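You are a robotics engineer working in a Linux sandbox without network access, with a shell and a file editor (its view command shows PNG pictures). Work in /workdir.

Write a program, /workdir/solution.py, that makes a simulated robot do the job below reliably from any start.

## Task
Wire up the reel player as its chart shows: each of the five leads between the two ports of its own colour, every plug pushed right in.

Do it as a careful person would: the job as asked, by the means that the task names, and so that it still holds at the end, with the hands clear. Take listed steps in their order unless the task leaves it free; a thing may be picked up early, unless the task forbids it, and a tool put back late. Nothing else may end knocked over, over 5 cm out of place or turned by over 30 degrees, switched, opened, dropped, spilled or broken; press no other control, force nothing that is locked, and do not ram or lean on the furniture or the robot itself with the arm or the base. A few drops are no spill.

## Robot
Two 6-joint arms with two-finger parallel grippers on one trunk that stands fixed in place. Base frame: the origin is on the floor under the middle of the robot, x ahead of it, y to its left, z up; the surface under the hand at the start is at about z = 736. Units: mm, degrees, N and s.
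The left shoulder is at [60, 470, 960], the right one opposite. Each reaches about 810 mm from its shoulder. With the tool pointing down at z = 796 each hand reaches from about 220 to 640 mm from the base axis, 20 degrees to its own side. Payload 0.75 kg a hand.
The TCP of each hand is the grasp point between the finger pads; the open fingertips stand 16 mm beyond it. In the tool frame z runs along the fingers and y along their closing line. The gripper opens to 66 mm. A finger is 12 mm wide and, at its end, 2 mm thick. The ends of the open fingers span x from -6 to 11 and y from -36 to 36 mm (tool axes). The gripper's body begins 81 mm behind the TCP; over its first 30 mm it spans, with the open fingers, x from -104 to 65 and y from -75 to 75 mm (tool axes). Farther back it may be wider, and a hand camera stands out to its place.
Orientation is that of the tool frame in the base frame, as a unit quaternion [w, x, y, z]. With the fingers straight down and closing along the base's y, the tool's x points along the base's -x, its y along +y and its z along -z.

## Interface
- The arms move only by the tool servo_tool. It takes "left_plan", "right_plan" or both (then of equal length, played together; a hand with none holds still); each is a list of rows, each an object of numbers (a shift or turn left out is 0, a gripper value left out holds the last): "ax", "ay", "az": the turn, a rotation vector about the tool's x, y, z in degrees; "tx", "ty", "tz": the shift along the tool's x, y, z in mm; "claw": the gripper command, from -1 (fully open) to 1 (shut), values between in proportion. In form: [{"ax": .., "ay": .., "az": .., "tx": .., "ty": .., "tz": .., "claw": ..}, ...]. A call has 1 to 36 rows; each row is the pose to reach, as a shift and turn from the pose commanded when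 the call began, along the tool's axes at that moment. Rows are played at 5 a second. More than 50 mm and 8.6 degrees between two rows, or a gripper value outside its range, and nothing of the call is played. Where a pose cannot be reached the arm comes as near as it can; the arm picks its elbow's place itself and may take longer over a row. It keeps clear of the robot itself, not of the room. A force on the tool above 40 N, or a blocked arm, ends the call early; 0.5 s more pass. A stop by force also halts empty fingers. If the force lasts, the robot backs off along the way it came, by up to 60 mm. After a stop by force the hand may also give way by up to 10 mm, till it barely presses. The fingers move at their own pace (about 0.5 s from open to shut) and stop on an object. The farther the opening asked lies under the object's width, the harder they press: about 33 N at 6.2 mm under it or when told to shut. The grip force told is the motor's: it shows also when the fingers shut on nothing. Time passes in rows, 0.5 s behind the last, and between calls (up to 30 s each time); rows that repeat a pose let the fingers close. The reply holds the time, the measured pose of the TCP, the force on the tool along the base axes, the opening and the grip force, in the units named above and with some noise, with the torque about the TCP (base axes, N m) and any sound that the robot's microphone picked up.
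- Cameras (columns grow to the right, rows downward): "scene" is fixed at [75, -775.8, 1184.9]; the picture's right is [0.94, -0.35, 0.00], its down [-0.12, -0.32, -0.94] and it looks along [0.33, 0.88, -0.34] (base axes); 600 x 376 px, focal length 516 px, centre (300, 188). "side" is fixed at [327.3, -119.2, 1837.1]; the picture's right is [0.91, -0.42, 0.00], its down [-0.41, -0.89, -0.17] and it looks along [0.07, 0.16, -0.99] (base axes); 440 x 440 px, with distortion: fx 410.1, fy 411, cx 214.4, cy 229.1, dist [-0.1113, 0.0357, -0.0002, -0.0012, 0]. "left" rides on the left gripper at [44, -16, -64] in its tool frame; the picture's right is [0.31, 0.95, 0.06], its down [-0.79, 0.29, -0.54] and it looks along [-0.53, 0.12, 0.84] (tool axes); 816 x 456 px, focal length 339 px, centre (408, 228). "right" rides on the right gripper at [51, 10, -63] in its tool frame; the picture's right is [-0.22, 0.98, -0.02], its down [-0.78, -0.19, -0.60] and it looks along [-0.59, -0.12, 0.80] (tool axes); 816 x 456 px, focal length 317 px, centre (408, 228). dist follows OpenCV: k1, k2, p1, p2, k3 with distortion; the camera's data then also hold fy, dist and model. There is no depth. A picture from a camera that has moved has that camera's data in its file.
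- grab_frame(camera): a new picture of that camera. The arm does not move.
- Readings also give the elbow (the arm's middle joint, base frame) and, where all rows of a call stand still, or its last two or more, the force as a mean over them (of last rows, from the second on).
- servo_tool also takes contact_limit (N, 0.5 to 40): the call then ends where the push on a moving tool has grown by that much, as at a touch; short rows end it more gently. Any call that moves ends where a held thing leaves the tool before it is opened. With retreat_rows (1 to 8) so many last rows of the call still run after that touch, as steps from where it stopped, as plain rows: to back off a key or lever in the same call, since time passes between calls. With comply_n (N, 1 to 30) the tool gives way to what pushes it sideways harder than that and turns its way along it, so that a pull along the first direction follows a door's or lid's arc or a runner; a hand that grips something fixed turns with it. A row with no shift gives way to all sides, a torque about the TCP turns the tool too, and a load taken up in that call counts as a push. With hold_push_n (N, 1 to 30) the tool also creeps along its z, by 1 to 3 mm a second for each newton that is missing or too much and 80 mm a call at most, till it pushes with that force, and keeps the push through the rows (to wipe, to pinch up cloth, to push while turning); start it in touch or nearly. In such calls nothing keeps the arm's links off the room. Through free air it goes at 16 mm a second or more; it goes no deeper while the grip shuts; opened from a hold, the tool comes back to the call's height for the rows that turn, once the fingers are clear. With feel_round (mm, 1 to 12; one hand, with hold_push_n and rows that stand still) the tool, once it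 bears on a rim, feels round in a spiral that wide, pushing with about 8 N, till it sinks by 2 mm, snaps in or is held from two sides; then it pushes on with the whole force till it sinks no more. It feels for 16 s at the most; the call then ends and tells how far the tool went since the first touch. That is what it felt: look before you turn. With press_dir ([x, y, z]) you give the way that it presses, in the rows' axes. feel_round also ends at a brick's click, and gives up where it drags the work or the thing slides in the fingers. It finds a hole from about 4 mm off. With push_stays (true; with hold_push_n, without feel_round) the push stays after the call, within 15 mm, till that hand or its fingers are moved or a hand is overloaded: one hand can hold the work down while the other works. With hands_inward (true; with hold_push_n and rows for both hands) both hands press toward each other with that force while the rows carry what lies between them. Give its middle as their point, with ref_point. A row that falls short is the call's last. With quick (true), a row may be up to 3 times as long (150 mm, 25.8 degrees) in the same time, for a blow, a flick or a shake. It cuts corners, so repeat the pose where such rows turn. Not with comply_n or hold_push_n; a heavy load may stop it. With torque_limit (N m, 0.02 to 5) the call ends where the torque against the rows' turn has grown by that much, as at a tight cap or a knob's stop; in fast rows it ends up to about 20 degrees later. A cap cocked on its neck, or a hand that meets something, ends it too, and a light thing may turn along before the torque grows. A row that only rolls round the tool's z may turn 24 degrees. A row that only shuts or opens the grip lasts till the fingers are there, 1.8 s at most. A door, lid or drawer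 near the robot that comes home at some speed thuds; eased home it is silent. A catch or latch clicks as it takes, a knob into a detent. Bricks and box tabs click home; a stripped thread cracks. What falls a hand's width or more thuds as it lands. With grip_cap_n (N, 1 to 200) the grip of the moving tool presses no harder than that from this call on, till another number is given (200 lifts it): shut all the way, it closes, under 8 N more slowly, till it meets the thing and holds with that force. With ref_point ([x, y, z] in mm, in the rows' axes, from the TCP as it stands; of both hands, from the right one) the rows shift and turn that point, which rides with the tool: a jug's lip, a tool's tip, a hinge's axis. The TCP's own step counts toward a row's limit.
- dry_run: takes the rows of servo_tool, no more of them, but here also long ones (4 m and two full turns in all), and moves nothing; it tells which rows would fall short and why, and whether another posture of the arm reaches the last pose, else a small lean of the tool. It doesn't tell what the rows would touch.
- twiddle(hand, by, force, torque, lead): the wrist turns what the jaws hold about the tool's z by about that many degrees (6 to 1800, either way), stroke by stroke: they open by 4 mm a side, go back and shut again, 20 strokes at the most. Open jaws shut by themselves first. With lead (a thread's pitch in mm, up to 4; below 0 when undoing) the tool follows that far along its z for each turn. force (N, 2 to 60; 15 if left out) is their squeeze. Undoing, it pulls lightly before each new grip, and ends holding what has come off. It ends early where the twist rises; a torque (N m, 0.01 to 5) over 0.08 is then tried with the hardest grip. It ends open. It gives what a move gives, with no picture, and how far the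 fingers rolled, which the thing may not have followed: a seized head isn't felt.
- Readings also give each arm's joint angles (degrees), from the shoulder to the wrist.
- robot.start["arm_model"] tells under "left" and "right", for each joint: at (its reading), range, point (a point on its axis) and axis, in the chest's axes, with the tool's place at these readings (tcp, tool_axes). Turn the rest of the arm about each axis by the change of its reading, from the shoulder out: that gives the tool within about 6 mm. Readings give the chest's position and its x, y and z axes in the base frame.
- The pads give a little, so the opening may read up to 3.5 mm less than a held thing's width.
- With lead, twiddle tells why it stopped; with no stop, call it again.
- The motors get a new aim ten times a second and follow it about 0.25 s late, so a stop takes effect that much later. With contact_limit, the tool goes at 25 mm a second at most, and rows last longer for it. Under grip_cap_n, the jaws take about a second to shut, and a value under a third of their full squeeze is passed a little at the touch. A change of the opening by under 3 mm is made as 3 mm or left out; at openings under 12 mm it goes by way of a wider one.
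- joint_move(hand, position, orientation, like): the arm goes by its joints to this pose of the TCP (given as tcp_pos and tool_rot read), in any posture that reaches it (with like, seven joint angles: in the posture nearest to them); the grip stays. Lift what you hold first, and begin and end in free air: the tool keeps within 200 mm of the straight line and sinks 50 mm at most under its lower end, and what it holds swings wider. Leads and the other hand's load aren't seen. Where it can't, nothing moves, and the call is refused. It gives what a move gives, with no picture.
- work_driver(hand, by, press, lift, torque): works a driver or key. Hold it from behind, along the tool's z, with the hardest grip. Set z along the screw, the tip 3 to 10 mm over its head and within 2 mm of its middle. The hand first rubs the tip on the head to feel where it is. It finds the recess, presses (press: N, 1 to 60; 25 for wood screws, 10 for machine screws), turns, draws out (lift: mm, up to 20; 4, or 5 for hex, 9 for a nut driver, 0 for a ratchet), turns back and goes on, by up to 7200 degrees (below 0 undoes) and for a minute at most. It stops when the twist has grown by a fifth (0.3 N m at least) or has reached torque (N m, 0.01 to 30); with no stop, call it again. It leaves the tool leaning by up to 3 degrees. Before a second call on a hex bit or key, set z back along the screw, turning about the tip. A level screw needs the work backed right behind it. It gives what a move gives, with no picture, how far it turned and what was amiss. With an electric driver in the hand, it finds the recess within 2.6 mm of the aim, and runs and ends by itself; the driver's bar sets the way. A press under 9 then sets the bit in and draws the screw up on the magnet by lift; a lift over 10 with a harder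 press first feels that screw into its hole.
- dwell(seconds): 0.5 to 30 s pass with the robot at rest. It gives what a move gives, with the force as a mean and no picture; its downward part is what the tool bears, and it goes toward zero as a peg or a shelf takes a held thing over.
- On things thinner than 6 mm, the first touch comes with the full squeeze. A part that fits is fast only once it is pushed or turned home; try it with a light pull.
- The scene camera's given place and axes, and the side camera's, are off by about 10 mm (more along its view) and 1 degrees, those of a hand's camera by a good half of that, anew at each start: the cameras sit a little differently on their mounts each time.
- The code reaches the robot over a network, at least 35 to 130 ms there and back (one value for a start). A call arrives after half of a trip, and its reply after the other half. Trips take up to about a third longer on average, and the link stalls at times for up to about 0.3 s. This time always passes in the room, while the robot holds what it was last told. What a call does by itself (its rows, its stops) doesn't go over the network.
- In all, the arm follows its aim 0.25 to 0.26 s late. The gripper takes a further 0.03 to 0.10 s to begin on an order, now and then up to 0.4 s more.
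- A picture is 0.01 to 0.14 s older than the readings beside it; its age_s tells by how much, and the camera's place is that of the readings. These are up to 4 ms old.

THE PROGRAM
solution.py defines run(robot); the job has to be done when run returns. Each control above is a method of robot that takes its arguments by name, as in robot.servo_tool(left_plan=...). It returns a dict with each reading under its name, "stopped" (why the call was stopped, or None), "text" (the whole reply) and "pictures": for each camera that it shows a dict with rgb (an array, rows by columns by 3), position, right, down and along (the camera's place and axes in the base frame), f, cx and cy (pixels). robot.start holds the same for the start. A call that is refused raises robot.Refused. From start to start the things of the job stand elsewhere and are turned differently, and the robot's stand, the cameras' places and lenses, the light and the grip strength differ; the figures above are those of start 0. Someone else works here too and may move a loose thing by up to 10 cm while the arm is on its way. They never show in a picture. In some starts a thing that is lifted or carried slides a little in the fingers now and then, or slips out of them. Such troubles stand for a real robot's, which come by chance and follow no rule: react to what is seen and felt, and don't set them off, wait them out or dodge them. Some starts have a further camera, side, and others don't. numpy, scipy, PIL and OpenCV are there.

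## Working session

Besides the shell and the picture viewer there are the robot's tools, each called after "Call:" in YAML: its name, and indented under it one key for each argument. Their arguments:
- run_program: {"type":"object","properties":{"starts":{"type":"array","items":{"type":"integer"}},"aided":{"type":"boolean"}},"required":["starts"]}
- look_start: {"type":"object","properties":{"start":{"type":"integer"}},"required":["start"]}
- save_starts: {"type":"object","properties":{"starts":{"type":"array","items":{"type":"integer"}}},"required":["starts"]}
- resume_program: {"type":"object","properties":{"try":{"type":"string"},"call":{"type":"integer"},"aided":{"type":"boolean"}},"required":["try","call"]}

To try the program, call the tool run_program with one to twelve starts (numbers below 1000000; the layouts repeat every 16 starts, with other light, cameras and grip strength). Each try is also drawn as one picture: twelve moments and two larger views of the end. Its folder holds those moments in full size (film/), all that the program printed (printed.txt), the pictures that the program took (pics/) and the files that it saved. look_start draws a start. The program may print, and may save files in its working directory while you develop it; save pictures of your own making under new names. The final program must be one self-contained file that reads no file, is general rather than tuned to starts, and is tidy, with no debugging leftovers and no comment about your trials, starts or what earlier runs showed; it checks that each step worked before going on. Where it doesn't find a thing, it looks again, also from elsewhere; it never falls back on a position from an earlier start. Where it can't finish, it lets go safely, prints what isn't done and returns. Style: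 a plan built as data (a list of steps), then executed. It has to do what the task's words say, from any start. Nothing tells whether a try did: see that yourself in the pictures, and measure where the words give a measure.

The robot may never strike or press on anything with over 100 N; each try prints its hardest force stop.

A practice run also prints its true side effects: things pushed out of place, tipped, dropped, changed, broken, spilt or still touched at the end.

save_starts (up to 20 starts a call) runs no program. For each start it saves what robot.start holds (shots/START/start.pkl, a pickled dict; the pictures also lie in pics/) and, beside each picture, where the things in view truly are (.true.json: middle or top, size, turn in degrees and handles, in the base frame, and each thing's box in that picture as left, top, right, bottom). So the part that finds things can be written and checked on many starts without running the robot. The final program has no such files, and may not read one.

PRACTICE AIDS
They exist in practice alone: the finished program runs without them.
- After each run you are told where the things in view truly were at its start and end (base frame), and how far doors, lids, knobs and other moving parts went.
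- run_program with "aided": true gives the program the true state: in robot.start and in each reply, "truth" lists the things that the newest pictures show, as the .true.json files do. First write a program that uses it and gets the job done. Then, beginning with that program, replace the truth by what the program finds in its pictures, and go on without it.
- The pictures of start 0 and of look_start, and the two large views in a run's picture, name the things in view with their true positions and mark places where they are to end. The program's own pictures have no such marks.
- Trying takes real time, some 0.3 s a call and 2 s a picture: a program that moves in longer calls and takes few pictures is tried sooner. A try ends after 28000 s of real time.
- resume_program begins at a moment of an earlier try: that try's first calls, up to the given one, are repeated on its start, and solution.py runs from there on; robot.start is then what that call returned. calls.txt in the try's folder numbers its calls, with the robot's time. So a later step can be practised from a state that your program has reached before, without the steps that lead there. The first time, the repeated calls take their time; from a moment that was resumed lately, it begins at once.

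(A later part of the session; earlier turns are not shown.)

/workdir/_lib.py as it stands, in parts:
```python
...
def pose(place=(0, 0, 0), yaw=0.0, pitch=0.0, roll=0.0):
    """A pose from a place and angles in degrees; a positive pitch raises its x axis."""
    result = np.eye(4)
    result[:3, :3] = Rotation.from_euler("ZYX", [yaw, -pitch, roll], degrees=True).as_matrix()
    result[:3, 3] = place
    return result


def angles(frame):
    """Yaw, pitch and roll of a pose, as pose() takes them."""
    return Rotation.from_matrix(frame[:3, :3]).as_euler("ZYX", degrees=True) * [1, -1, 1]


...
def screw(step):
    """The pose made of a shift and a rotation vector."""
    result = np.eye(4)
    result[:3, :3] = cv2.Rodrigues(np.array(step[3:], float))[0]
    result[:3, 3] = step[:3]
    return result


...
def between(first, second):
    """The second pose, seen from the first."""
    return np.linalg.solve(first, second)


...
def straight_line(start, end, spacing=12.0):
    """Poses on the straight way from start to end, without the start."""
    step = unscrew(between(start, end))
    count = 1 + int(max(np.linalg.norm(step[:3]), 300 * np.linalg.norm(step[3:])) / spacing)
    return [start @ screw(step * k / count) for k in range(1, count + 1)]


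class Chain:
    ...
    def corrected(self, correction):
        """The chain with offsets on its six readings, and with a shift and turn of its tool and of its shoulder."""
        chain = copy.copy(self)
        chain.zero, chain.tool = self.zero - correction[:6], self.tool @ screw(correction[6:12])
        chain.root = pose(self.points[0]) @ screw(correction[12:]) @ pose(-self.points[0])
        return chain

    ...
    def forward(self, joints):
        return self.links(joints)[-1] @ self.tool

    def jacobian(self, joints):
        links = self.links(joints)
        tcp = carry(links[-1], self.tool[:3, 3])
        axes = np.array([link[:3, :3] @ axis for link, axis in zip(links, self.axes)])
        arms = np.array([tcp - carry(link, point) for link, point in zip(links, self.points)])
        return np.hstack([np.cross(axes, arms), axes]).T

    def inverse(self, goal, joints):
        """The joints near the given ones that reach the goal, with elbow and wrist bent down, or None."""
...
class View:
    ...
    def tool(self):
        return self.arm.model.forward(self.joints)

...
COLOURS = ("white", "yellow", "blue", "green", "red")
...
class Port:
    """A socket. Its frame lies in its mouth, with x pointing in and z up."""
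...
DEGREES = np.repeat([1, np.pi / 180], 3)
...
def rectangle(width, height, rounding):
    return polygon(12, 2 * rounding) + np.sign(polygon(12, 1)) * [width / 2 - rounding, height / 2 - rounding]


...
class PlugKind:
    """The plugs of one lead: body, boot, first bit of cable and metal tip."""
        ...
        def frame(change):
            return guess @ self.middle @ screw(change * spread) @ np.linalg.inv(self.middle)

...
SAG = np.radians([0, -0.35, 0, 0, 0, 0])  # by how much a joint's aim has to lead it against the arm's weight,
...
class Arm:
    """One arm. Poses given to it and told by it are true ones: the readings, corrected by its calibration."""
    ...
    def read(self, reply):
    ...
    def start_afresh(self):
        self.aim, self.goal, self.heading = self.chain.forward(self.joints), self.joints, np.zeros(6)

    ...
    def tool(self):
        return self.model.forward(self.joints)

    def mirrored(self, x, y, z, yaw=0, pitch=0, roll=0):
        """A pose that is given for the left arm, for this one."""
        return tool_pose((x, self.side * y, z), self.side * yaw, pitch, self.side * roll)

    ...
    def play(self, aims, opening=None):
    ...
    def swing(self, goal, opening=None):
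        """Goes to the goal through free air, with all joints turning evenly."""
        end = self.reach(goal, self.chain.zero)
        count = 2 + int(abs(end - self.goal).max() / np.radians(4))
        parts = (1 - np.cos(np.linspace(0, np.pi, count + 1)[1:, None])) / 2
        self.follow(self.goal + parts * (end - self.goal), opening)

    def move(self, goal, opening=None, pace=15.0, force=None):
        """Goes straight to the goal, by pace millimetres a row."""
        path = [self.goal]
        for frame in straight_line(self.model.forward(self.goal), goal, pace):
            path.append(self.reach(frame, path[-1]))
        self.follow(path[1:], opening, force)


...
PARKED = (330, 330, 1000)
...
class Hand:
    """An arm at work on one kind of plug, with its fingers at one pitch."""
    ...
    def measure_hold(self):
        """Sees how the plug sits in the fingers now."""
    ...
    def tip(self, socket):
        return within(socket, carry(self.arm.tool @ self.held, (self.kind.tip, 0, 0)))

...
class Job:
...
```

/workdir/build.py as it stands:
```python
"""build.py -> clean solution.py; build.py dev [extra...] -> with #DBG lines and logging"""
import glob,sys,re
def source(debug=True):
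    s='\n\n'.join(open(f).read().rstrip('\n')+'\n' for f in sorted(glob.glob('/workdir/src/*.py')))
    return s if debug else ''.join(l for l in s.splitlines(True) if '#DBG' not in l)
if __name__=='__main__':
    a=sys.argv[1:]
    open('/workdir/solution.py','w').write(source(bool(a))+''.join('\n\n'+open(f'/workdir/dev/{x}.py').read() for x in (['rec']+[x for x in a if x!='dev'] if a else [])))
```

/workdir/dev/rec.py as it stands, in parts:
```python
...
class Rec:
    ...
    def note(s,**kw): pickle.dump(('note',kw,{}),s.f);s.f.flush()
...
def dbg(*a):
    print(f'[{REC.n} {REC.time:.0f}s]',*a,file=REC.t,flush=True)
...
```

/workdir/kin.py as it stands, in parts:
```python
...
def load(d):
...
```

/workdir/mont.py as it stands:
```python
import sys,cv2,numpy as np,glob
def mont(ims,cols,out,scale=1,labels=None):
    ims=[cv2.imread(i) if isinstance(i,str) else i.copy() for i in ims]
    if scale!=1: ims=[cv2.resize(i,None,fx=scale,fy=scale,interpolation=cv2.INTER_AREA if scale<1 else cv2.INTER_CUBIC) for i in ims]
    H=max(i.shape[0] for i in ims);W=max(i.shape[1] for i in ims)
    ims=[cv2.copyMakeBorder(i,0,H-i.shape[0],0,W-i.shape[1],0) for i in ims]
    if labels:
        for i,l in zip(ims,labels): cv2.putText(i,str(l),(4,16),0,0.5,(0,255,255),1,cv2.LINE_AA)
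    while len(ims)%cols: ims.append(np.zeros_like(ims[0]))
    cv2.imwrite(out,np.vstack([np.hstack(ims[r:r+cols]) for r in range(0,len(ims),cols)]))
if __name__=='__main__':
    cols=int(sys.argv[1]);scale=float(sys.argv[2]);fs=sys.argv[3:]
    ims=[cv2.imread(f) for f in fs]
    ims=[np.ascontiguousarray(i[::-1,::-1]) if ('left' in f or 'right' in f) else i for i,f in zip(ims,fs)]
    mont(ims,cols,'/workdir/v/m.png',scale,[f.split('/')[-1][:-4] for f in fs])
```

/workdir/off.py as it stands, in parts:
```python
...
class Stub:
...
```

```bash
cd /workdir && awk -F'[][ ]' '($2>=94 && $2<=150) || ($2>=895 && $2<=921) || ($2>=1205 && $2<=1231)|| ($2>=1425 && $2<=1454)' runs/010_start1/dbg.txt | cut -c1-150; sed -n 125,140p runs/010_start1/calls.txt | cut -c1-200
```

```text
[94 135s] white (array([402.0, 160.0, 0.0]), 0.88) (array([402.0, 232.0, -0.0]), 0.88) (array([562.0, 415.0, 91.0]), 0.74)
[94 135s] yellow (array([465.0, 290.0, -4.0]), 0.96) (array([468.0, 359.0, -2.0]), 0.91)
[94 135s] blue (array([416.0, 40.0, 29.0]), 0.97) (array([451.0, -24.0, 29.0]), 0.96)
[94 135s] green (array([446.0, -267.0, 36.0]), 0.97) (array([489.0, -326.0, 35.0]), 0.96)
[94 135s] red (array([440.0, -91.0, -7.0]), 0.98) (array([419.0, -158.0, -14.0]), 0.96)
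[94 135s] STEP plug blue 4
[98 150s]  spot (array([420.0, 38.0, 28.0]), 0.96) (array([451.0, -24.0, 30.0]), 0.98)
[98 150s]  hand left 35
[108 161s]  port 3 [-0.0 0.4 0.3]
[113 167s]  plug [-3.0 3.8 8.4 0.9 0.4 2.7] 0.90 1.00
[116 171s]  plug [-0.9 -0.3 1.3 0.1 -1.8 0.6] 0.83 1.00
[119 174s]  plug [0.3 -0.2 -0.1 -0.2 0.3 -2.1] 0.80 1.00
[122 178s]  lower 0 [1.3 0.3 0.5]
[124 179s]  astride [-0.2 -0.0 -0.1 -0.4 0.8 -1.5] 0.85
[125 180s]  shut 16.0 [-1.2 0.0 -0.5 0.0 -0.4 0.0]
[130 186s]  held [-1.9 -0.1 0.4 0.0 -0.7 1.2] 0.88 0.79
[134 190s]  held [-2.3 -0.3 0.7 -0.3 -0.3 0.5] 0.92 0.79
[135 191s]    -2.5 None [-2.7 -1.0 1.5] [-0.0 -0.2] [-7.0 14.0 3.0] 
[137 193s]    -2.5 None [-2.9 1.7 -0.8] [0.2 -0.2] [-7.0 10.0 2.0] 
[139 195s]    -2.5 None [-2.7 0.8 1.0] [0.1 -0.2] [-7.0 11.0 1.0] 
[140 197s]    4.5 0 [-0.5 -1.3 1.6] [-0.0 -0.2] [-12.0 17.0 5.0] 
[141 198s]    2.5 6 [-0.6 -1.4 1.4] [0.0 -0.6] [-7.0 6.0 -5.0] 
[144 200s]  held [-2.4 -0.4 0.3 -0.3 -2.0 0.4] 0.91 0.79
[145 202s]    -2.5 None [-1.5 -0.3 3.9] [0.2 0.1] [-7.0 11.0 4.0] 
[147 204s]    -2.5 None [-2.6 0.5 2.6] [0.1 0.1] [-6.0 9.0 2.0] 
[149 206s]    -2.5 None [-2.9 0.6 1.1] [0.1 0.2] [-7.0 13.0 3.0] 
[150 208s]    4.5 0 [-0.0 -1.3 1.0] [-0.2 0.0] [-8.0 10.0 5.0] 
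[898 1055s]  lower 2 [0.1 1.4 0.2]
[900 1056s]  astride [-0.0 -0.0 -0.2 -0.1 0.9 1.7] 0.96
[901 1057s]  shut 11.1 [-1.1 0.0 -0.3 0.0 0.1 -5.6]
[906 1065s]  held [0.4 -0.2 -0.3 0.3 2.0 -2.3] 0.79 0.82
[910 1069s]  held [0.3 -0.1 -0.2 0.4 2.2 -3.3] 0.86 0.83
[911 1070s]    -2.5 None [-3.0 -0.7 0.1] [-0.1 0.2] [-11.0 -5.0 2.0] 
[912 1071s]    4.5 0 [2.3 -0.2 -0.8] [-0.1 -0.3] [-15.0 -6.0 3.0] 
[913 1072s]    4.8 4.0 [3.6 -0.2 -0.8] [-0.0 -0.3] [-18.0 -6.0 3.0] 
[914 1073s]    6.1 5.0 [3.9 -0.2 -0.8] [0.1 -0.4] [-19.0 -7.0 4.0] 
[915 1074s]    6.4 9.0 [4.0 -0.3 -0.7] [0.1 -0.4] [-20.0 -6.0 4.0] 
[916 1074s]    6.5 13.0 [5.0 -0.3 -0.8] [0.1 -0.6] [-24.0 -8.0 0.0] 
[917 1075s]    7.5 17.0 [6.0 -0.6 -0.8] [-0.2 -0.8] [-27.0 -6.0 2.0] 
[918 1076s]    8.5 21.0 [6.6 -0.2 -0.8] [-0.2 -0.8] [-33.0 -8.0 -0.0] 
[919 1077s]    9.1 25.0 [7.0 -0.3 -0.8] [-0.2 -0.8] [-32.0 -8.0 1.0] 
[920 1078s]    9.5 29.0 [8.0 -0.6 -0.8] [-0.2 -0.9] [-34.0 -8.0 -2.0] 
[921 1079s] SETBACK stopped in row 1 (right hand): the force on the tool passed its limit at 40 N (the readings are from after the stop); the commande
[1207 1412s]  lower 0 [-0.0 -0.6 0.2]
[1209 1413s]  astride [0.4 -0.0 0.2 0.0 0.4 -1.0] 0.95
[1210 1414s]  shut 10.9 [-0.6 0.0 -0.1 0.0 -0.1 -0.5]
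[1215 1422s]  held [0.7 -0.2 -0.4 -0.8 0.6 2.6] 0.85 0.80
[1219 1426s]  held [0.8 -0.2 -0.2 -0.6 1.5 1.7] 0.82 0.80
[1220 1427s]    -2.5 None [-4.1 0.3 -0.2] [-0.1 -0.0] [-10.0 -3.0 3.0] 
[1221 1428s]    4.5 0 [3.7 -0.2 -0.5] [-0.1 -0.2] [-11.0 -2.0 3.0] 
[1222 1429s]    6.2 4.0 [4.9 -0.3 -0.6] [0.2 -0.2] [-14.0 -3.0 4.0] 
[1223 1430s]    7.4 5.0 [7.0 -0.1 -0.4] [0.1 -0.3] [-14.0 -4.0 2.0] 
[1224 1431s]    9.5 6.0 [8.5 -0.3 -0.6] [-0.1 -0.4] [-10.0 -1.0 3.0] 
[1225 1432s]    11.0 7.0 [8.5 -0.3 -0.6] [-0.2 -0.4] [-19.0 -4.0 2.0] 
[1226 1432s]    11.0 11.0 [8.7 -0.4 -0.5] [-0.2 -0.5] [-20.0 -3.0 -0.0] 
[1227 1433s]    11.2 15.0 [8.7 -0.4 -0.5] [-0.3 -0.6] [-17.0 -1.0 -2.0] 
[1228 1434s]    11.2 19.0 [8.8 -0.4 -0.4] [-0.3 -0.6] [-21.0 -3.0 -5.0] 
[1229 1434s]    11.3 23.0 [9.1 -0.4 -0.1] [-0.3 -0.6] [-25.0 -4.0 -10.0] 
[1230 1435s]    11.6 27.0 [9.2 -0.5 0.0] [-0.3 -0.6] [-25.0 -1.0 -9.0] 
[1231 1436s]    11.7 31.0 [9.4 -0.5 0.2] [-0.3 -0.6] [-25.0 -0.0 -11.0] 
[1231 1436s] SETBACK the plug does not click
[1430 1688s]  lower 3 [2.0 1.7 1.8]
[1432 1689s]  astride [0.4 0.0 0.1 -0.0 0.5 -2.1] 0.70
[1433 1691s]  shut 11.1 [1.4 0.0 -1.7 -0.0 -15.2 -4.2]
[1439 1707s]  held [0.4 -0.0 -1.3 -0.2 -14.5 -2.3] 0.71 0.77
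[1443 1711s]  held [0.1 -0.0 -1.1 -0.3 -14.2 -3.0] 0.78 0.77
[1444 1712s]    -2.5 None [-1.9 0.3 0.3] [0.2 0.2] [-9.0 -10.0 4.0] 
[1445 1714s]    4.5 0 [2.0 -0.1 -0.3] [-0.2 -0.3] [-13.0 -14.0 6.0] 
[1446 1715s]    4.5 4.0 [2.7 -0.4 -0.3] [-0.3 -0.3] [-15.0 -12.0 7.0] 
[1447 1716s]    5.2 8.0 [3.4 -0.4 -0.3] [-0.0 -0.4] [-15.0 -10.0 5.0] 
[1448 1716s]    5.9 12.0 [4.1 -0.6 -0.5] [-0.1 -0.6] [-20.0 -14.0 5.0] 
[1449 1717s]    6.6 16.0 [4.3 -0.7 -0.4] [-0.4 -0.6] [-19.0 -10.0 4.0] 
[1450 1718s]    6.8 20.0 [4.4 -0.9 -0.5] [-0.3 -0.6] [-18.0 -7.0 2.0] 
[1451 1719s]    6.9 24.0 [5.0 -0.9 -0.4] [-0.3 -0.6] [-25.0 -13.0 1.0] 
[1452 1720s]    7.5 28.0 [5.3 -1.2 -0.4] [-0.2 -0.6] [-28.0 -13.0 3.0] 
[1453 1720s]    7.8 32.0 [6.7 -1.1 -0.2] [-0.3 -0.8] [-26.0 -9.0 0.0] 
[1454 1721s]    9.2 33.0 [7.3 -1.3 -0.3] [-0.5 -0.8] [-31.0 -12.0 2.0] 
[1454 1721s] SETBACK the plug does not click
125 180.4 s servo_tool
126 181.6 s servo_tool
127 183.0 s servo_tool
128 184.9 s servo_tool
129 186.0 s dwell
130 186.0 s grab_frame
131 187.7 s servo_tool
132 188.6 s servo_tool
133 189.7 s dwell
134 189.7 s grab_frame
135 191.0 s servo_tool
136 192.0 s servo_tool
137 193.1 s servo_tool
138 194.1 s servo_tool
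139 195.2 s servo_tool
140 196.8 s servo_tool
```

```bash
cd /workdir && cat c11.py | head -30; cat > mkres.py <<'E'
"""mkres.py RUN CALL -> dev/state.py : calibration and aims at that moment"""
import sys,base64
from off import *
L=load('runs/'+sys.argv[1]);N=int(sys.argv[2]);st=L[0][2];A={h:Arm(Stub(st),h) for h in('left','right')};n=0;notes={}
for name,kw,o in L:
    n+=name not in('note','start')
    if n>N: break
    if name=='note': notes.update(kw)
    if 'left_tcp_pos' in o:
        for h,a in A.items():
            a.read(o)
            if h+'_plan' in kw:
                r=kw[h+'_plan'][-1];a.aim=a.aim@screw(np.array([r.get(k,0) for k in("tx","ty","tz","ax","ay","az")])*DEGREES)
                if o['stopped'] or 'out of reach' in o['text']: a.start_afresh()
notes.update(aims=[a.aim for a in A.values()],start={k:v for k,v in st.items() if k!='truth'})
open('dev/state.py','w').write('import base64\nSTATE=pickle.loads(base64.b64decode(%r))\n'%base64.b64encode(pickle.dumps(notes)).decode()+'''
def restore(robot):
    now=robot.start;robot=Rec(robot);robot.start=STATE['start'];job=Job(robot)
    for a,(c,m,t),aim in zip(job.arms,STATE['cal'],STATE['aims']):
        a.correction,a.mount,a.tint,a.model=c,m,t,a.chain.corrected(c);a.read(now if 'left_tcp_pos' in now else robot.dwell(seconds=.5));a.start_afresh();a.aim=aim
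    job.ports=[Port(*p) for p in STATE['ports']];job.scale,job.table=STATE['scale'],STATE['table'];job.kinds={c:PlugKind(c,job.scale) for c in COLOURS}
    REC.note(**STATE)
    return robot,job
def extra(o): return [l for l in o['text'].split('\\n') if not l.startswith(('left_','right_','chest','time_s','left joints','right joints'))]
''')
E
cat > dev/e6.py <<'E'
def run(robot):
    robot,job=restore(robot);a=job.arms[0];h=Hand(a,job.kinds['blue'],35,job.table);h.held=between(h.grip,pose((-2.3,-.3,.7),-.3,-.3,.5));S=job.ports[4].frame@pose((0,.4,.3))
    def rep(t): dbg(t,h.tip(S),angles(between(S,a.tool@h.held)),a.force@S[:3,:3],extra(a.reply))
    rep('start')
    d=S[:3,0]@a.tool[:3,:3]
    a.read(robot.servo_tool(left_plan=[{'tx':0}]*5,hold_push_n=15,feel_round=3,press_dir=d.tolist()));rep('feel');print(a.reply['text'],[k for k in a.reply])
    h.measure_hold();rep('after')
    a.read(robot.servo_tool(left_plan=[{'tx':0}]*10,hold_push_n=25,press_dir=d.tolist()));rep('push')
    h.measure_hold();rep('after')
E
export OPENBLAS_NUM_THREADS=1; python3 mkres.py 010_start1 139 && python3 build.py dev state e6
```

```text
from off import *
def track(d):
    L=load(d);r=Stub(L[0][2]);A={h:Arm(r,h) for h in('left','right')};D={h:[] for h in A};n=0
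    for name,kw,o in L[1:]:
        n+=name!='note'
        if name!='servo_tool': continue
        h='left' if 'left_plan' in kw else 'right';a=A[h];w=kw[h+'_plan'][-1];a.aim=a.aim@screw(np.array([w[k] for k in('tx','ty','tz','ax','ay','az')])*DEGREES);a.read(o)
        if o['stopped']: a.aim=a.tool
        q=a.chain.inverse(a.aim,a.joints);J=a.chain.jacobian(a.joints);tau=J.T@np.r_[a.force/1000,o[h+'_wrist_torque']]
        D[h].append(np.r_[np.degrees(q-a.joints),-tau,J[2]/1000,n])
    return D
if __name__=='__main__':
  for h,X in track('runs/009_start1').items():
    X=np.array(X);X=X[X[:,-1]<218]
    for j in range(6):
        M=np.c_[X[:,6+j],X[:,12+j],np.ones(len(X))];c=np.linalg.lstsq(M,X[:,j],rcond=None)[0];c1=X[:,6+j]@X[:,j]/(X[:,6+j]@X[:,6+j]);print(h,j,'deg/Nm',c,'res %.2f'%np.std(M@c-X[:,j]),'plain %.3f res %.2f'%(c1,np.sqrt(np.mean((X[:,j]-c1*X[:,6+j])**2))),'tau',np.percentile(X[:,6+j],[0,15,85,100]))
```

Call:
resume_program:
  try: "010_start1"
  call: 139
  aided: true

```text
start 1: the program ran to its end; ended at 213 s after 6 calls; force stops 1, the hardest at 40 N; side effects: rs blue lead a is still touched; picture: runs/012_start1/film.png
truly, at the start (base frame, mm): red sound lead middle [301.0, -83.0, 741.0]; red sound plug middle [427.0, -84.0, 744.0], turned -101.0 degrees; red sound plug middle [409.0, -149.0, 744.0], turned -103.0 degrees; blue usb lead middle [316.0, -53.0, 742.0]; blue usb plug middle [401.0, 37.0, 743.0], turned -61.0 degrees; blue usb plug middle [437.0, -25.0, 743.0], turned -60.0 degrees; white sound lead middle [265.0, 198.0, 741.0]; white sound plug middle [385.0, 237.0, 744.0], turned -89.0 degrees; white sound plug middle [387.0, 165.0, 744.0], turned -89.0 degrees; green power lead middle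 [358.0, -361.0, 741.0]; green power plug middle [439.0, -270.0, 744.0], turned -54.0 degrees; green power plug middle [481.0, -328.0, 744.0], turned -54.0 degrees; yellow video lead middle [324.0, 333.0, 741.0]; yellow video plug middle [444.0, 364.0, 744.0], turned -92.0 degrees; yellow video plug middle [442.0, 292.0, 744.0], turned -92.0 degrees; tiny paintbrush middle [348.0, -439.0, 780.0], turned 97.0 degrees
truly, at the end (base frame, mm): red sound lead middle [301.0, -83.0, 741.0]; red sound plug middle [427.0, -83.0, 744.0], turned -103.0 degrees; red sound plug middle [408.0, -149.0, 744.0], turned -103.0 degrees; blue usb lead middle [359.0, -18.0, 751.0]; blue usb plug middle [499.0, 4.0, 776.0], turned -92.0 degrees; blue usb plug middle [439.0, -25.0, 743.0], turned -56.0 degrees; white sound lead middle [265.0, 198.0, 741.0]; white sound plug middle [385.0, 237.0, 744.0], turned -89.0 degrees; white sound plug middle [387.0, 165.0, 744.0], turned -89.0 degrees; green power lead middle [358.0, -361.0, 741.0]; green power plug middle [439.0, -270.0, 744.0], turned -54.0 degrees; green power plug middle [481.0, -328.0, 744.0], turned -54.0 degrees; yellow video lead middle [324.0, 333.0, 741.0]; yellow video plug middle [444.0, 364.0, 744.0], turned -92.0 degrees; yellow video plug middle [442.0, 292.0, 744.0], turned -92.0 degrees; tiny paintbrush middle [348.0, -439.0, 780.0], turned 97.0 degrees
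time_s: 207.8
left_tcp_pos: [497.8, 40.6, 797.0]
left_tool_rot: [0.3, 0.014, 0.953, 0.023]
left_ft_force: [2.3, -3.3, 0.6]
left_mean force: [-14.18, 0.87, -0.72]
left_wrist_torque: [0.16, 0.14, 0.16]
left_width: 16.0
left_gripper_force: 33.1
left_joint angles: [53.5, 52.7, 0.0, 63.7, -39.0, 49.9, 74.0]
left_elbow: [224.1, 249.0, 1094.0]
right_tcp_pos: [334.6, -322.0, 1004.0]
right_tool_rot: [0.011, -0.003, 1.0, 0.014]
right_ft_force: [-0.3, 0.5, 0.0]
right_mean force: [7.66, 4.5, 1.69]
right_wrist_torque: [0.05, 0.09, -0.01]
right_width: 65.9
right_gripper_force: 0.1
right_joint angles: [27.8, -9.0, 0.0, 110.9, 0.9, 76.3, 27.2]
right_elbow: [71.0, -464.1, 1265.8]
left joints allow a turn about the tool's z of: [250.0, -100.0]
the left tool went since the first touch: [1.0, -4.8, 2.0]
chest position: [-0.1, 0.0, 959.9]
chest axes: [[1.0, 0.0001, 0.0], [-0.0001, 1.0, 0.0], [0.0, 0.0, 1.0]]
stops so far: 1
stopped in row 5 (left hand): the arm was blocked; the commanded pose is now the measured one ['stopped', 'text', 'time_s', 'left_tcp_pos', 'left_tool_rot', 'left_ft_force', 'left_mean force', 'left_wrist_torque', 'left_width', 'left_gripper_force', 'left_joint angles', 'left_elbow', 'right_tcp_pos', 'right_tool_rot', 'right_ft_force', 'right_mean force', 'right_wrist_torque', 'right_width', 'right_gripper_force', 'right_joint angles', 'right_elbow', "left joints allow a turn about the tool's z of", 'the left tool went since the first touch', 'chest position', 'chest axes', 'stops so far', 'stopped in row 5 (left hand)', 'truth', 'pictures']
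```

```bash
cd /workdir && cat runs/012_start1/dbg.txt; cat runs/012_start1/calls.txt | tail -7
```

```text
[0 195s] start [-2.7 0.9 0.9] [0.2 -0.3 0.0] [-6.0 10.5 1.6] []
[1 208s] feel [-1.4 -14.7 3.6] [-6.6 -1.7 0.2] [1.9 -3.5 0.6] ['the left tool went since the first touch: [1.0, -4.8, 2.0]', 'stops so far: 1', 'stopped in row 5 (left hand): the arm was blocked; the commanded pose is now the measured one']
[3 209s]  held [-3.0 0.0 1.0 1.2 0.3 0.6] 0.93 0.80
[3 209s] after [-2.0 -14.2 4.2] [-5.1 -0.9 0.3] [0.1 -1.7 1.2] ['stops so far: 1']
[4 212s] push [-2.0 -51.5 -2.2] [-8.5 -2.4 0.2] [6.2 -12.3 -2.0] ['stops so far: 2, the hardest at 40 N', 'stopped in row 10 (left hand): the force on the tool passed its limit at 40 N (the readings are from after the stop); the commanded pose is now the measured one']
[6 213s]  held [-3.1 -0.0 1.0 1.2 0.2 0.5] 0.92 0.80
[6 213s] after [-2.2 -51.5 -2.1] [-8.4 -2.6 0.1] [3.0 -5.8 -1.1] ['stops so far: 2, the hardest at 40 N']
139 195.2 s servo_tool
140 207.8 s servo_tool
141 208.9 s dwell
142 208.9 s grab_frame
143 211.6 s servo_tool
144 212.6 s dwell
145 212.8 s grab_frame
```

```bash
cd /workdir && cat runs/011_start1/dbg.txt | cut -c1-200; cat > dev/e7.py <<'E'
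def run(robot):
    robot=Rec(robot);arms=[Arm(robot,h) for h in('left','right')]
    np.set_printoptions(formatter={'float':lambda x:'%.2f'%x})
    for a in arms: a.swing(a.mirrored(*PARKED))
    for a,G in((arms[0],(490,20,880,0,38,0)),(arms[1],(470,280,870,0,18,0))):
        G=a.mirrored(*G);a.swing(G);a.move(G)
        q0=a.joints+SAG
        for j in range(6):
            amp=[.6,1.8,1.2,.9,.9,.9][j]
            for s in np.r_[np.linspace(0,1,5),np.linspace(1,-1,11)[1:],np.linspace(-1,1,11)[1:],0]:
                q=q0.copy();q[j]+=np.radians(amp*s)
                a.play([a.chain.forward(q)]*7)
        a.swing(a.mirrored(*PARKED))
E
python3 build.py dev e7
```

```text
[26 27s] still 0 [0.00 0.00 0.00 0.37 0.64 0.43 0.01 0.02 0.02 0.00 0.00 0.00 0.00 0.00 0.00]
[42 39s] t 0.003 [0.02 0.00 0.00 0.33 0.34 0.58 0.03 0.02 0.01 0.00 0.00 0.00 0.00 0.00 0.00]
[58 51s] t 0.04 [0.02 0.07 0.03 0.98 1.25 0.52 0.03 0.03 0.03 0.00 0.01 0.02 0.01 0.01 0.01]
[74 63s] t 0.2 [0.10 0.10 0.12 1.71 2.35 0.39 0.04 0.05 0.05 0.01 0.01 0.03 0.02 0.03 0.07]
[90 76s] t 0.45 [0.02 0.00 0.00 1.42 1.99 0.47 0.05 0.04 0.04 0.00 0.00 0.00 0.00 0.00 0.00]
[106 100s] t5rows 0.45 [0.03 0.02 0.00 1.19 2.30 0.77 0.05 0.03 0.06 0.00 0.00 0.01 0.00 0.00 0.01]
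[122 122s] t+still 0.45 [0.03 0.08 0.04 1.80 2.46 0.85 0.06 0.04 0.07 0.01 0.01 0.03 0.07 0.02 0.02]
[138 138s] back 1 [0.02 0.07 0.05 0.94 1.35 0.78 0.06 0.05 0.07 0.00 0.01 0.02 0.04 0.04 0.04]
[154 153s] back 2 [0.12 0.05 0.10 2.03 2.23 0.72 0.05 0.04 0.07 0.02 0.01 0.01 0.02 0.03 0.02]
[170 165s] r 0.02 [0.00 0.05 0.00 1.78 2.60 0.56 0.05 0.05 0.07 0.00 0.01 0.01 0.00 0.01 0.00]
```

Call:
run_program:
  starts: [1]
  aided: true

```text
start 1: the program ran to its end; ended at 632 s after 320 calls; force stops 0; side effects: none; picture: runs/013_start1/film.png
truly, at the start (base frame, mm): red sound lead middle [301.0, -83.0, 741.0]; red sound plug middle [427.0, -84.0, 744.0], turned -101.0 degrees; red sound plug middle [409.0, -149.0, 744.0], turned -103.0 degrees; blue usb lead middle [316.0, -53.0, 742.0]; blue usb plug middle [401.0, 37.0, 743.0], turned -61.0 degrees; blue usb plug middle [437.0, -25.0, 743.0], turned -60.0 degrees; white sound lead middle [265.0, 198.0, 741.0]; white sound plug middle [385.0, 237.0, 744.0], turned -89.0 degrees; white sound plug middle [387.0, 165.0, 744.0], turned -89.0 degrees; green power lead middle [358.0, -361.0, 741.0]; green power plug middle [439.0, -270.0, 744.0], turned -54.0 degrees; green power plug middle [481.0, -328.0, 744.0], turned -54.0 degrees; yellow video lead middle [324.0, 333.0, 741.0]; yellow video plug middle [444.0, 364.0, 744.0], turned -92.0 degrees; yellow video plug middle [442.0, 292.0, 744.0], turned -92.0 degrees; tiny paintbrush middle [348.0, -439.0, 780.0], turned 97.0 degrees
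truly, at the end (base frame, mm): red sound lead middle [301.0, -83.0, 741.0]; red sound plug middle [427.0, -84.0, 744.0], turned -101.0 degrees; red sound plug middle [409.0, -149.0, 744.0], turned -103.0 degrees; blue usb lead middle [316.0, -53.0, 742.0]; blue usb plug middle [401.0, 37.0, 743.0], turned -61.0 degrees; blue usb plug middle [437.0, -25.0, 743.0], turned -60.0 degrees; white sound lead middle [265.0, 198.0, 741.0]; white sound plug middle [385.0, 237.0, 744.0], turned -89.0 degrees; white sound plug middle [387.0, 165.0, 744.0], turned -89.0 degrees; green power lead middle [358.0, -361.0, 741.0]; green power plug middle [439.0, -270.0, 744.0], turned -54.0 degrees; green power plug middle [481.0, -328.0, 744.0], turned -54.0 degrees; yellow video lead middle [324.0, 333.0, 741.0]; yellow video plug middle [444.0, 364.0, 744.0], turned -92.0 degrees; yellow video plug middle [442.0, 292.0, 744.0], turned -92.0 degrees; tiny paintbrush middle [348.0, -439.0, 780.0], turned 97.0 degrees
```

```bash
cd /workdir && export OPENBLAS_NUM_THREADS=1; python3 -c "import matplotlib" ; cat > plot.py <<'E'
import numpy as np,cv2
from mont import mont
def plot(series,title='',w=300,h=240,line=True):
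    im=np.full((h,w,3),255,'u1');A=np.vstack([np.c_[x,y] for x,y in series]);lo,hi=A.min(0),A.max(0)+1e-9
    f=lambda p:tuple(((p-lo)/(hi-lo)*[w-20,-(h-40)]+[10,h-15]).round().astype(int).tolist())
    cv2.line(im,f(np.array([0,lo[1]])),f(np.array([0,hi[1]])),(200,200,200));cv2.line(im,f(np.array([lo[0],0])),f(np.array([hi[0],0])),(200,200,200))
    for (x,y),c in zip(series,[(200,0,0),(0,0,220),(0,150,0),(0,150,200),(150,0,150),(0,0,0)]*9):
        P=[f(p) for p in np.c_[x,y]]
        for i,p in enumerate(P):
            cv2.circle(im,p,2,c,-1)
            if i and line: cv2.line(im,P[i-1],p,c,1,cv2.LINE_AA)
    cv2.putText(im,'%s x[%.2f %.2f] y[%.2f %.2f]'%(title,lo[0],hi[0],lo[1],hi[1]),(2,12),0,.38,(0,0,0),1,cv2.LINE_AA);cv2.rectangle(im,(0,0),(w-1,h-1),(0,0,0))
    return im
def grid(ims,cols,path='v/m.png'):
    ims=list(ims)+[ims[0]*0+255]*(-len(ims)%cols);cv2.imwrite(path,np.vstack([np.hstack(ims[i:i+cols]) for i in range(0,len(ims),cols)]))
E
cat > c14.py <<'E'
from off import *
from plot import *
def track(d):
    L=load(d);r=Stub(L[0][2] if 'arm_model' in L[0][2] else L[1][1]['start']);A={h:Arm(r,h) for h in('left','right')};D={h:[] for h in A};n=0
    for name,kw,o in L[1:]:
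        n+=name!='note'
        if name=='note' and 'aims' in kw and n==0:
            for a,m in zip(A.values(),kw['aims']): a.aim=m
        if name!='servo_tool': continue
        h='left' if 'left_plan' in kw else 'right';a=A[h];w=kw[h+'_plan'][-1];a.aim=a.aim@screw(np.array([w[k] for k in('tx','ty','tz','ax','ay','az')])*DEGREES);a.read(o)
        if o['stopped']: a.aim=a.tool
        q=a.chain.inverse(a.aim,a.joints);J=a.chain.jacobian(a.joints);tau=J.T@np.r_[np.array(o.get(h+'_mean force',a.force))/1000,o[h+'_wrist_torque']]
        D[h].append(np.r_[np.degrees(q),np.degrees(a.joints),-tau,n])
    return {h:np.array(x) for h,x in D.items()}
if __name__=='__main__':
  ims=[]
  for h,X in track('runs/013_start1').items():
    X=X[-157:-1].reshape(6,26,-1)
    ims+=[plot([(X[j,:,j]-X[j,:,6+j],X[j,:,12+j])],f'J{j+1} tau/e',260,220) for j in range(6)]
    ims+=[plot([(X[j,:,j]-X[j,0,j],X[j,:,6+j]-X[j,0,j])],f'J{j+1} q/aim',260,220) for j in range(6)]
  grid(ims,6)
E
python3 c14.py
```

```text
Traceback (most recent call last):
  File "<string>", line 1, in <module>
    import matplotlib
ModuleNotFoundError: No module named 'matplotlib'
```

View /workdir/v/m.png

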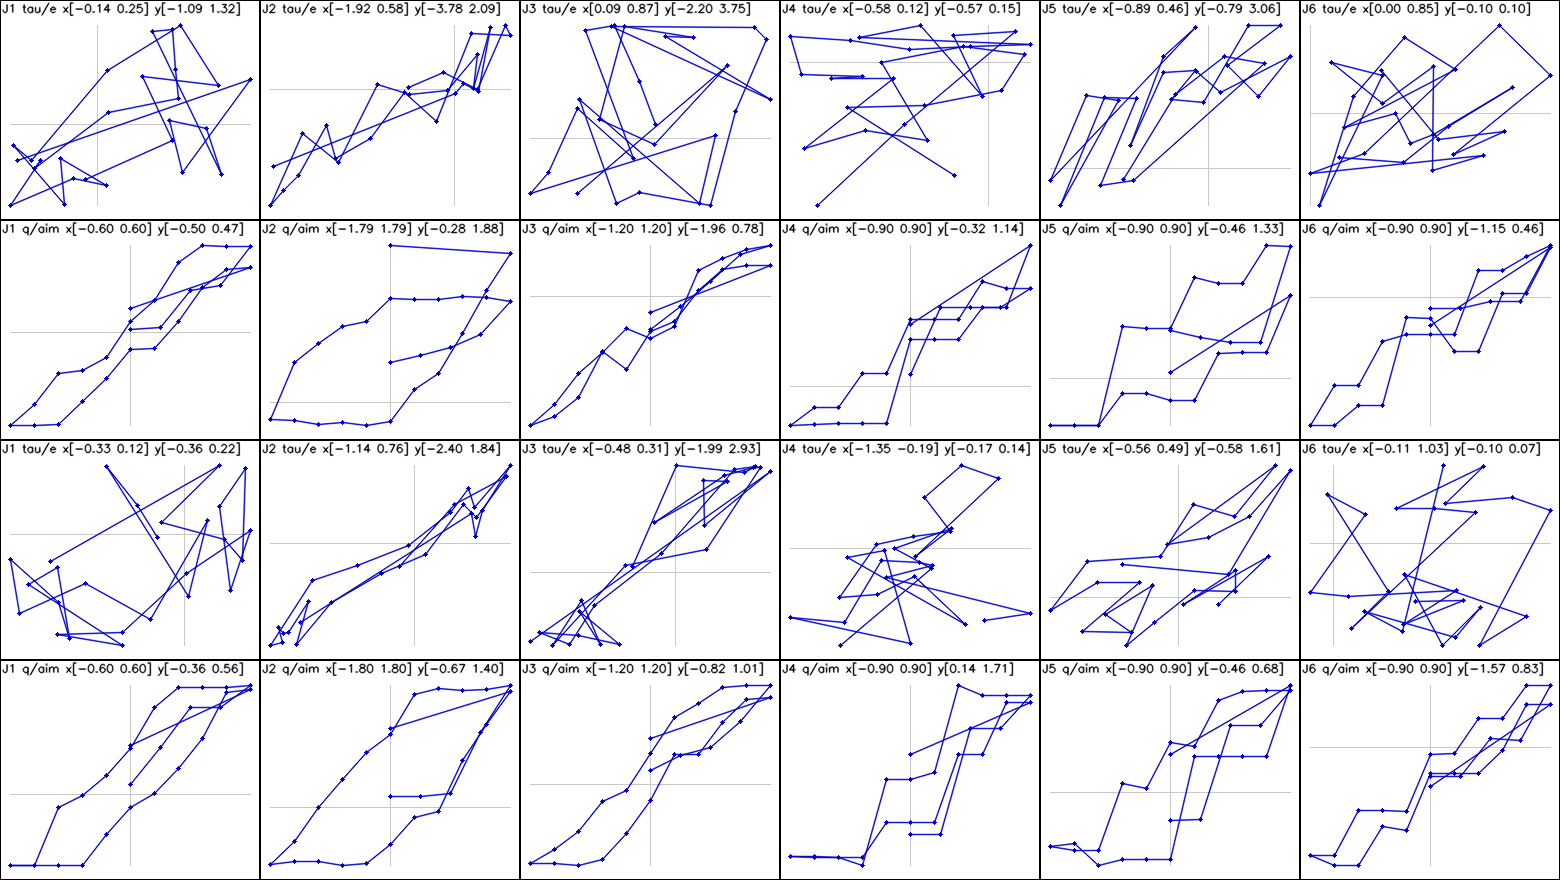

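```bash
cd /workdir && export OPENBLAS_NUM_THREADS=1; python3 - <<'E'
from off import *
L=load('runs/010_start1');n=0
for name,kw,o in L:
    n+=name not in('note','start')
    if n in(134,140,141,144) : print(n,[t for t in o.get('truth') or [] if 'blue usb plug' in t['name']][:1])
E
cat > dev/e8.py <<'E'
def pin(a,G):
    x,y,z,w=Rotation.from_matrix(G[:3,:3]).as_quat()
    a.read(a.robot.joint_move(hand=a.name,position=G[:3,3].tolist(),orientation=[w,x,y,z]));a.start_afresh();a.aim=G
def run(robot):
    robot=Rec(robot);arms=[Arm(robot,h) for h in('left','right')];rng=np.random.default_rng(1)
    for a in arms: pin(a,a.mirrored(*PARKED))
    dbg([l for l in a.reply['text'].split('\n') if not l.startswith(('left_','right_','chest'))])
    for a in arms:
        for G in((330,300,950,0,0,0),(490,20,880,0,38,0),(470,280,870,0,18,0),(470,120,870,0,35,0),(380,200,830,20,30,0),(480,380,870,0,15,0)):
            G=a.mirrored(*G);q0=a.chain.inverse(G,a.chain.zero);a.play(straight_line(a.aim,G,20))
            for k in range(8):
                s=rng.choice([-1,1],6) if k%2==0 else -s
                a.play([a.chain.forward(q0-np.radians([1,2.2,1.5,1.5,1.5,1.5])*s*f) for f in(.5,1,1,1,.8,.6,.4,.2,0,0,0)])
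        a.play(straight_line(a.aim,a.mirrored(*PARKED),20))
E
python3 build.py dev e8
```

```text
134 [{'name': 'blue usb plug', 'centre': [486.0, 50.0, 780.0], 'size': [17.0, 10.0, 49.0], 'yaw': -83.0, 'tilt': 90, 'foot_top_z': [775.0, 785.0]}]
140 [{'name': 'blue usb plug', 'centre': [495.0, 51.0, 779.0], 'size': [17.0, 10.0, 49.0], 'yaw': -83.0, 'tilt': 88, 'foot_top_z': [774.0, 785.0]}]
141 [{'name': 'blue usb plug', 'centre': [495.0, 51.0, 780.0], 'size': [17.0, 10.0, 49.0], 'yaw': -83.0, 'tilt': 88, 'foot_top_z': [774.0, 785.0]}]
144 [{'name': 'blue usb plug', 'centre': [486.0, 50.0, 777.0], 'size': [17.0, 10.0, 49.0], 'yaw': -83.0, 'tilt': 89, 'foot_top_z': [771.0, 783.0]}]
```

Call:
run_program:
  starts: [1,2,3]
  aided: true

```text
start 1: the program ran to its end; ended at 304 s after 112 calls; force stops 0; side effects: none; picture: runs/014_start1/film.png
truly, at the start (base frame, mm): red sound lead middle [301.0, -83.0, 741.0]; red sound plug middle [427.0, -84.0, 744.0], turned -101.0 degrees; red sound plug middle [409.0, -149.0, 744.0], turned -103.0 degrees; blue usb lead middle [316.0, -53.0, 742.0]; blue usb plug middle [401.0, 37.0, 743.0], turned -61.0 degrees; blue usb plug middle [437.0, -25.0, 743.0], turned -60.0 degrees; white sound lead middle [265.0, 198.0, 741.0]; white sound plug middle [385.0, 237.0, 744.0], turned -89.0 degrees; white sound plug middle [387.0, 165.0, 744.0], turned -89.0 degrees; green power lead middle [358.0, -361.0, 741.0]; green power plug middle [439.0, -270.0, 744.0], turned -54.0 degrees; green power plug middle [481.0, -328.0, 744.0], turned -54.0 degrees; yellow video lead middle [324.0, 333.0, 741.0]; yellow video plug middle [444.0, 364.0, 744.0], turned -92.0 degrees; yellow video plug middle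 [442.0, 292.0, 744.0], turned -92.0 degrees; tiny paintbrush middle [348.0, -439.0, 780.0], turned 97.0 degrees
truly, at the end (base frame, mm): red sound lead middle [301.0, -83.0, 741.0]; red sound plug middle [427.0, -84.0, 744.0], turned -101.0 degrees; red sound plug middle [409.0, -149.0, 744.0], turned -103.0 degrees; blue usb lead middle [316.0, -53.0, 742.0]; blue usb plug middle [401.0, 37.0, 743.0], turned -61.0 degrees; blue usb plug middle [437.0, -25.0, 743.0], turned -60.0 degrees; white sound lead middle [265.0, 198.0, 741.0]; white sound plug middle [385.0, 237.0, 744.0], turned -89.0 degrees; white sound plug middle [387.0, 165.0, 744.0], turned -89.0 degrees; green power lead middle [358.0, -361.0, 741.0]; green power plug middle [439.0, -270.0, 744.0], turned -54.0 degrees; green power plug middle [481.0, -328.0, 744.0], turned -54.0 degrees; yellow video lead middle [324.0, 333.0, 741.0]; yellow video plug middle [444.0, 364.0, 744.0], turned -92.0 degrees; yellow video plug middle [442.0, 292.0, 744.0], turned -92.0 degrees; tiny paintbrush middle [348.0, -439.0, 780.0], turned 97.0 degrees

start 2: the program ran to its end; ended at 308 s after 112 calls; force stops 0; side effects: st glass tipped; st glass was pushed out of place; picture: runs/014_start2/film.png
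truly, at the start (base frame, mm): red sound lead middle [269.0, -132.0, 751.0]; red sound plug middle [390.0, -168.0, 753.0], turned -122.0 degrees; red sound plug middle [354.0, -231.0, 753.0], turned -123.0 degrees; blue usb lead middle [310.0, -103.0, 750.0]; blue usb plug middle [415.0, -37.0, 752.0], turned -76.0 degrees; blue usb plug middle [436.0, -107.0, 752.0], turned -75.0 degrees; white sound lead middle [272.0, 51.0, 750.0]; white sound plug middle [385.0, 109.0, 753.0], turned -80.0 degrees; white sound plug middle [398.0, 38.0, 753.0], turned -80.0 degrees; green power lead middle [270.0, -339.0, 750.0]; green power plug middle [392.0, -309.0, 754.0], turned -93.0 degrees; green power plug middle [388.0, -381.0, 754.0], turned -93.0 degrees; yellow video lead middle [401.0, 250.0, 750.0]; yellow video plug middle [526.0, 256.0, 753.0], turned -104.0 degrees; yellow video plug middle [508.0, 187.0, 753.0], turned -104.0 degrees; ribbed waist ring middle [297.0, -544.0, 755.0], turned -98.0 degrees
truly, at the end (base frame, mm): red sound lead middle [269.0, -132.0, 751.0]; red sound plug middle [390.0, -168.0, 753.0], turned -122.0 degrees; red sound plug middle [354.0, -231.0, 753.0], turned -123.0 degrees; blue usb lead middle [310.0, -103.0, 750.0]; blue usb plug middle [415.0, -37.0, 752.0], turned -76.0 degrees; blue usb plug middle [436.0, -107.0, 752.0], turned -75.0 degrees; white sound lead middle [272.0, 51.0, 750.0]; white sound plug middle [385.0, 109.0, 753.0], turned -80.0 degrees; white sound plug middle [398.0, 38.0, 753.0], turned -80.0 degrees; green power lead middle [270.0, -339.0, 750.0]; green power plug middle [392.0, -309.0, 754.0], turned -93.0 degrees; green power plug middle [388.0, -381.0, 754.0], turned -93.0 degrees; yellow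 video lead middle [401.0, 250.0, 750.0]; yellow video plug middle [526.0, 256.0, 753.0], turned -104.0 degrees; yellow video plug middle [508.0, 187.0, 753.0], turned -104.0 degrees; knurled cap nut middle [371.0, 455.0, 756.0], turned 82.0 degrees

start 3: the program ran to its end; ended at 306 s after 112 calls; force stops 0; side effects: none; picture: runs/014_start3/film.png
truly, at the start (base frame, mm): red sound lead middle [280.0, -132.0, 744.0]; red sound plug middle [405.0, -129.0, 746.0], turned -106.0 degrees; red sound plug middle [385.0, -199.0, 746.0], turned -106.0 degrees; blue usb lead middle [305.0, 43.0, 746.0]; blue usb plug middle [418.0, -1.0, 746.0], turned -128.0 degrees; blue usb plug middle [375.0, -59.0, 746.0], turned -128.0 degrees; white sound lead middle [312.0, 122.0, 745.0]; white sound plug middle [438.0, 132.0, 746.0], turned -102.0 degrees; white sound plug middle [419.0, 62.0, 746.0], turned -103.0 degrees; green power lead middle [336.0, -393.0, 744.0]; green power plug middle [456.0, -365.0, 747.0], turned -94.0 degrees; green power plug middle [450.0, -437.0, 747.0], turned -94.0 degrees; yellow video lead middle [274.0, 176.0, 744.0]; yellow video plug middle [376.0, 245.0, 747.0], turned -73.0 degrees; yellow video plug middle [396.0, 176.0, 747.0], turned -72.0 degrees; tiny paintbrush middle [249.0, -501.0, 786.0], turned 86.0 degrees
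truly, at the end (base frame, mm): red sound lead middle [280.0, -132.0, 744.0]; red sound plug middle [405.0, -129.0, 746.0], turned -106.0 degrees; red sound plug middle [385.0, -199.0, 746.0], turned -106.0 degrees; blue usb lead middle [305.0, 43.0, 746.0]; blue usb plug middle [418.0, -1.0, 746.0], turned -128.0 degrees; blue usb plug middle [375.0, -59.0, 746.0], turned -128.0 degrees; white sound lead middle [312.0, 122.0, 745.0]; white sound plug middle [438.0, 132.0, 746.0], turned -102.0 degrees; white sound plug middle [419.0, 62.0, 746.0], turned -103.0 degrees; green power lead middle [336.0, -393.0, 744.0]; green power plug middle [456.0, -365.0, 747.0], turned -94.0 degrees; green power plug middle [450.0, -437.0, 747.0], turned -94.0 degrees; yellow video lead middle [274.0, 176.0, 744.0]; yellow video plug middle [376.0, 245.0, 747.0], turned -73.0 degrees; yellow video plug middle [396.0, 176.0, 747.0], turned -72.0 degrees; hourglass middle [453.0, 457.0, 805.0], turned -94.0 degrees
```

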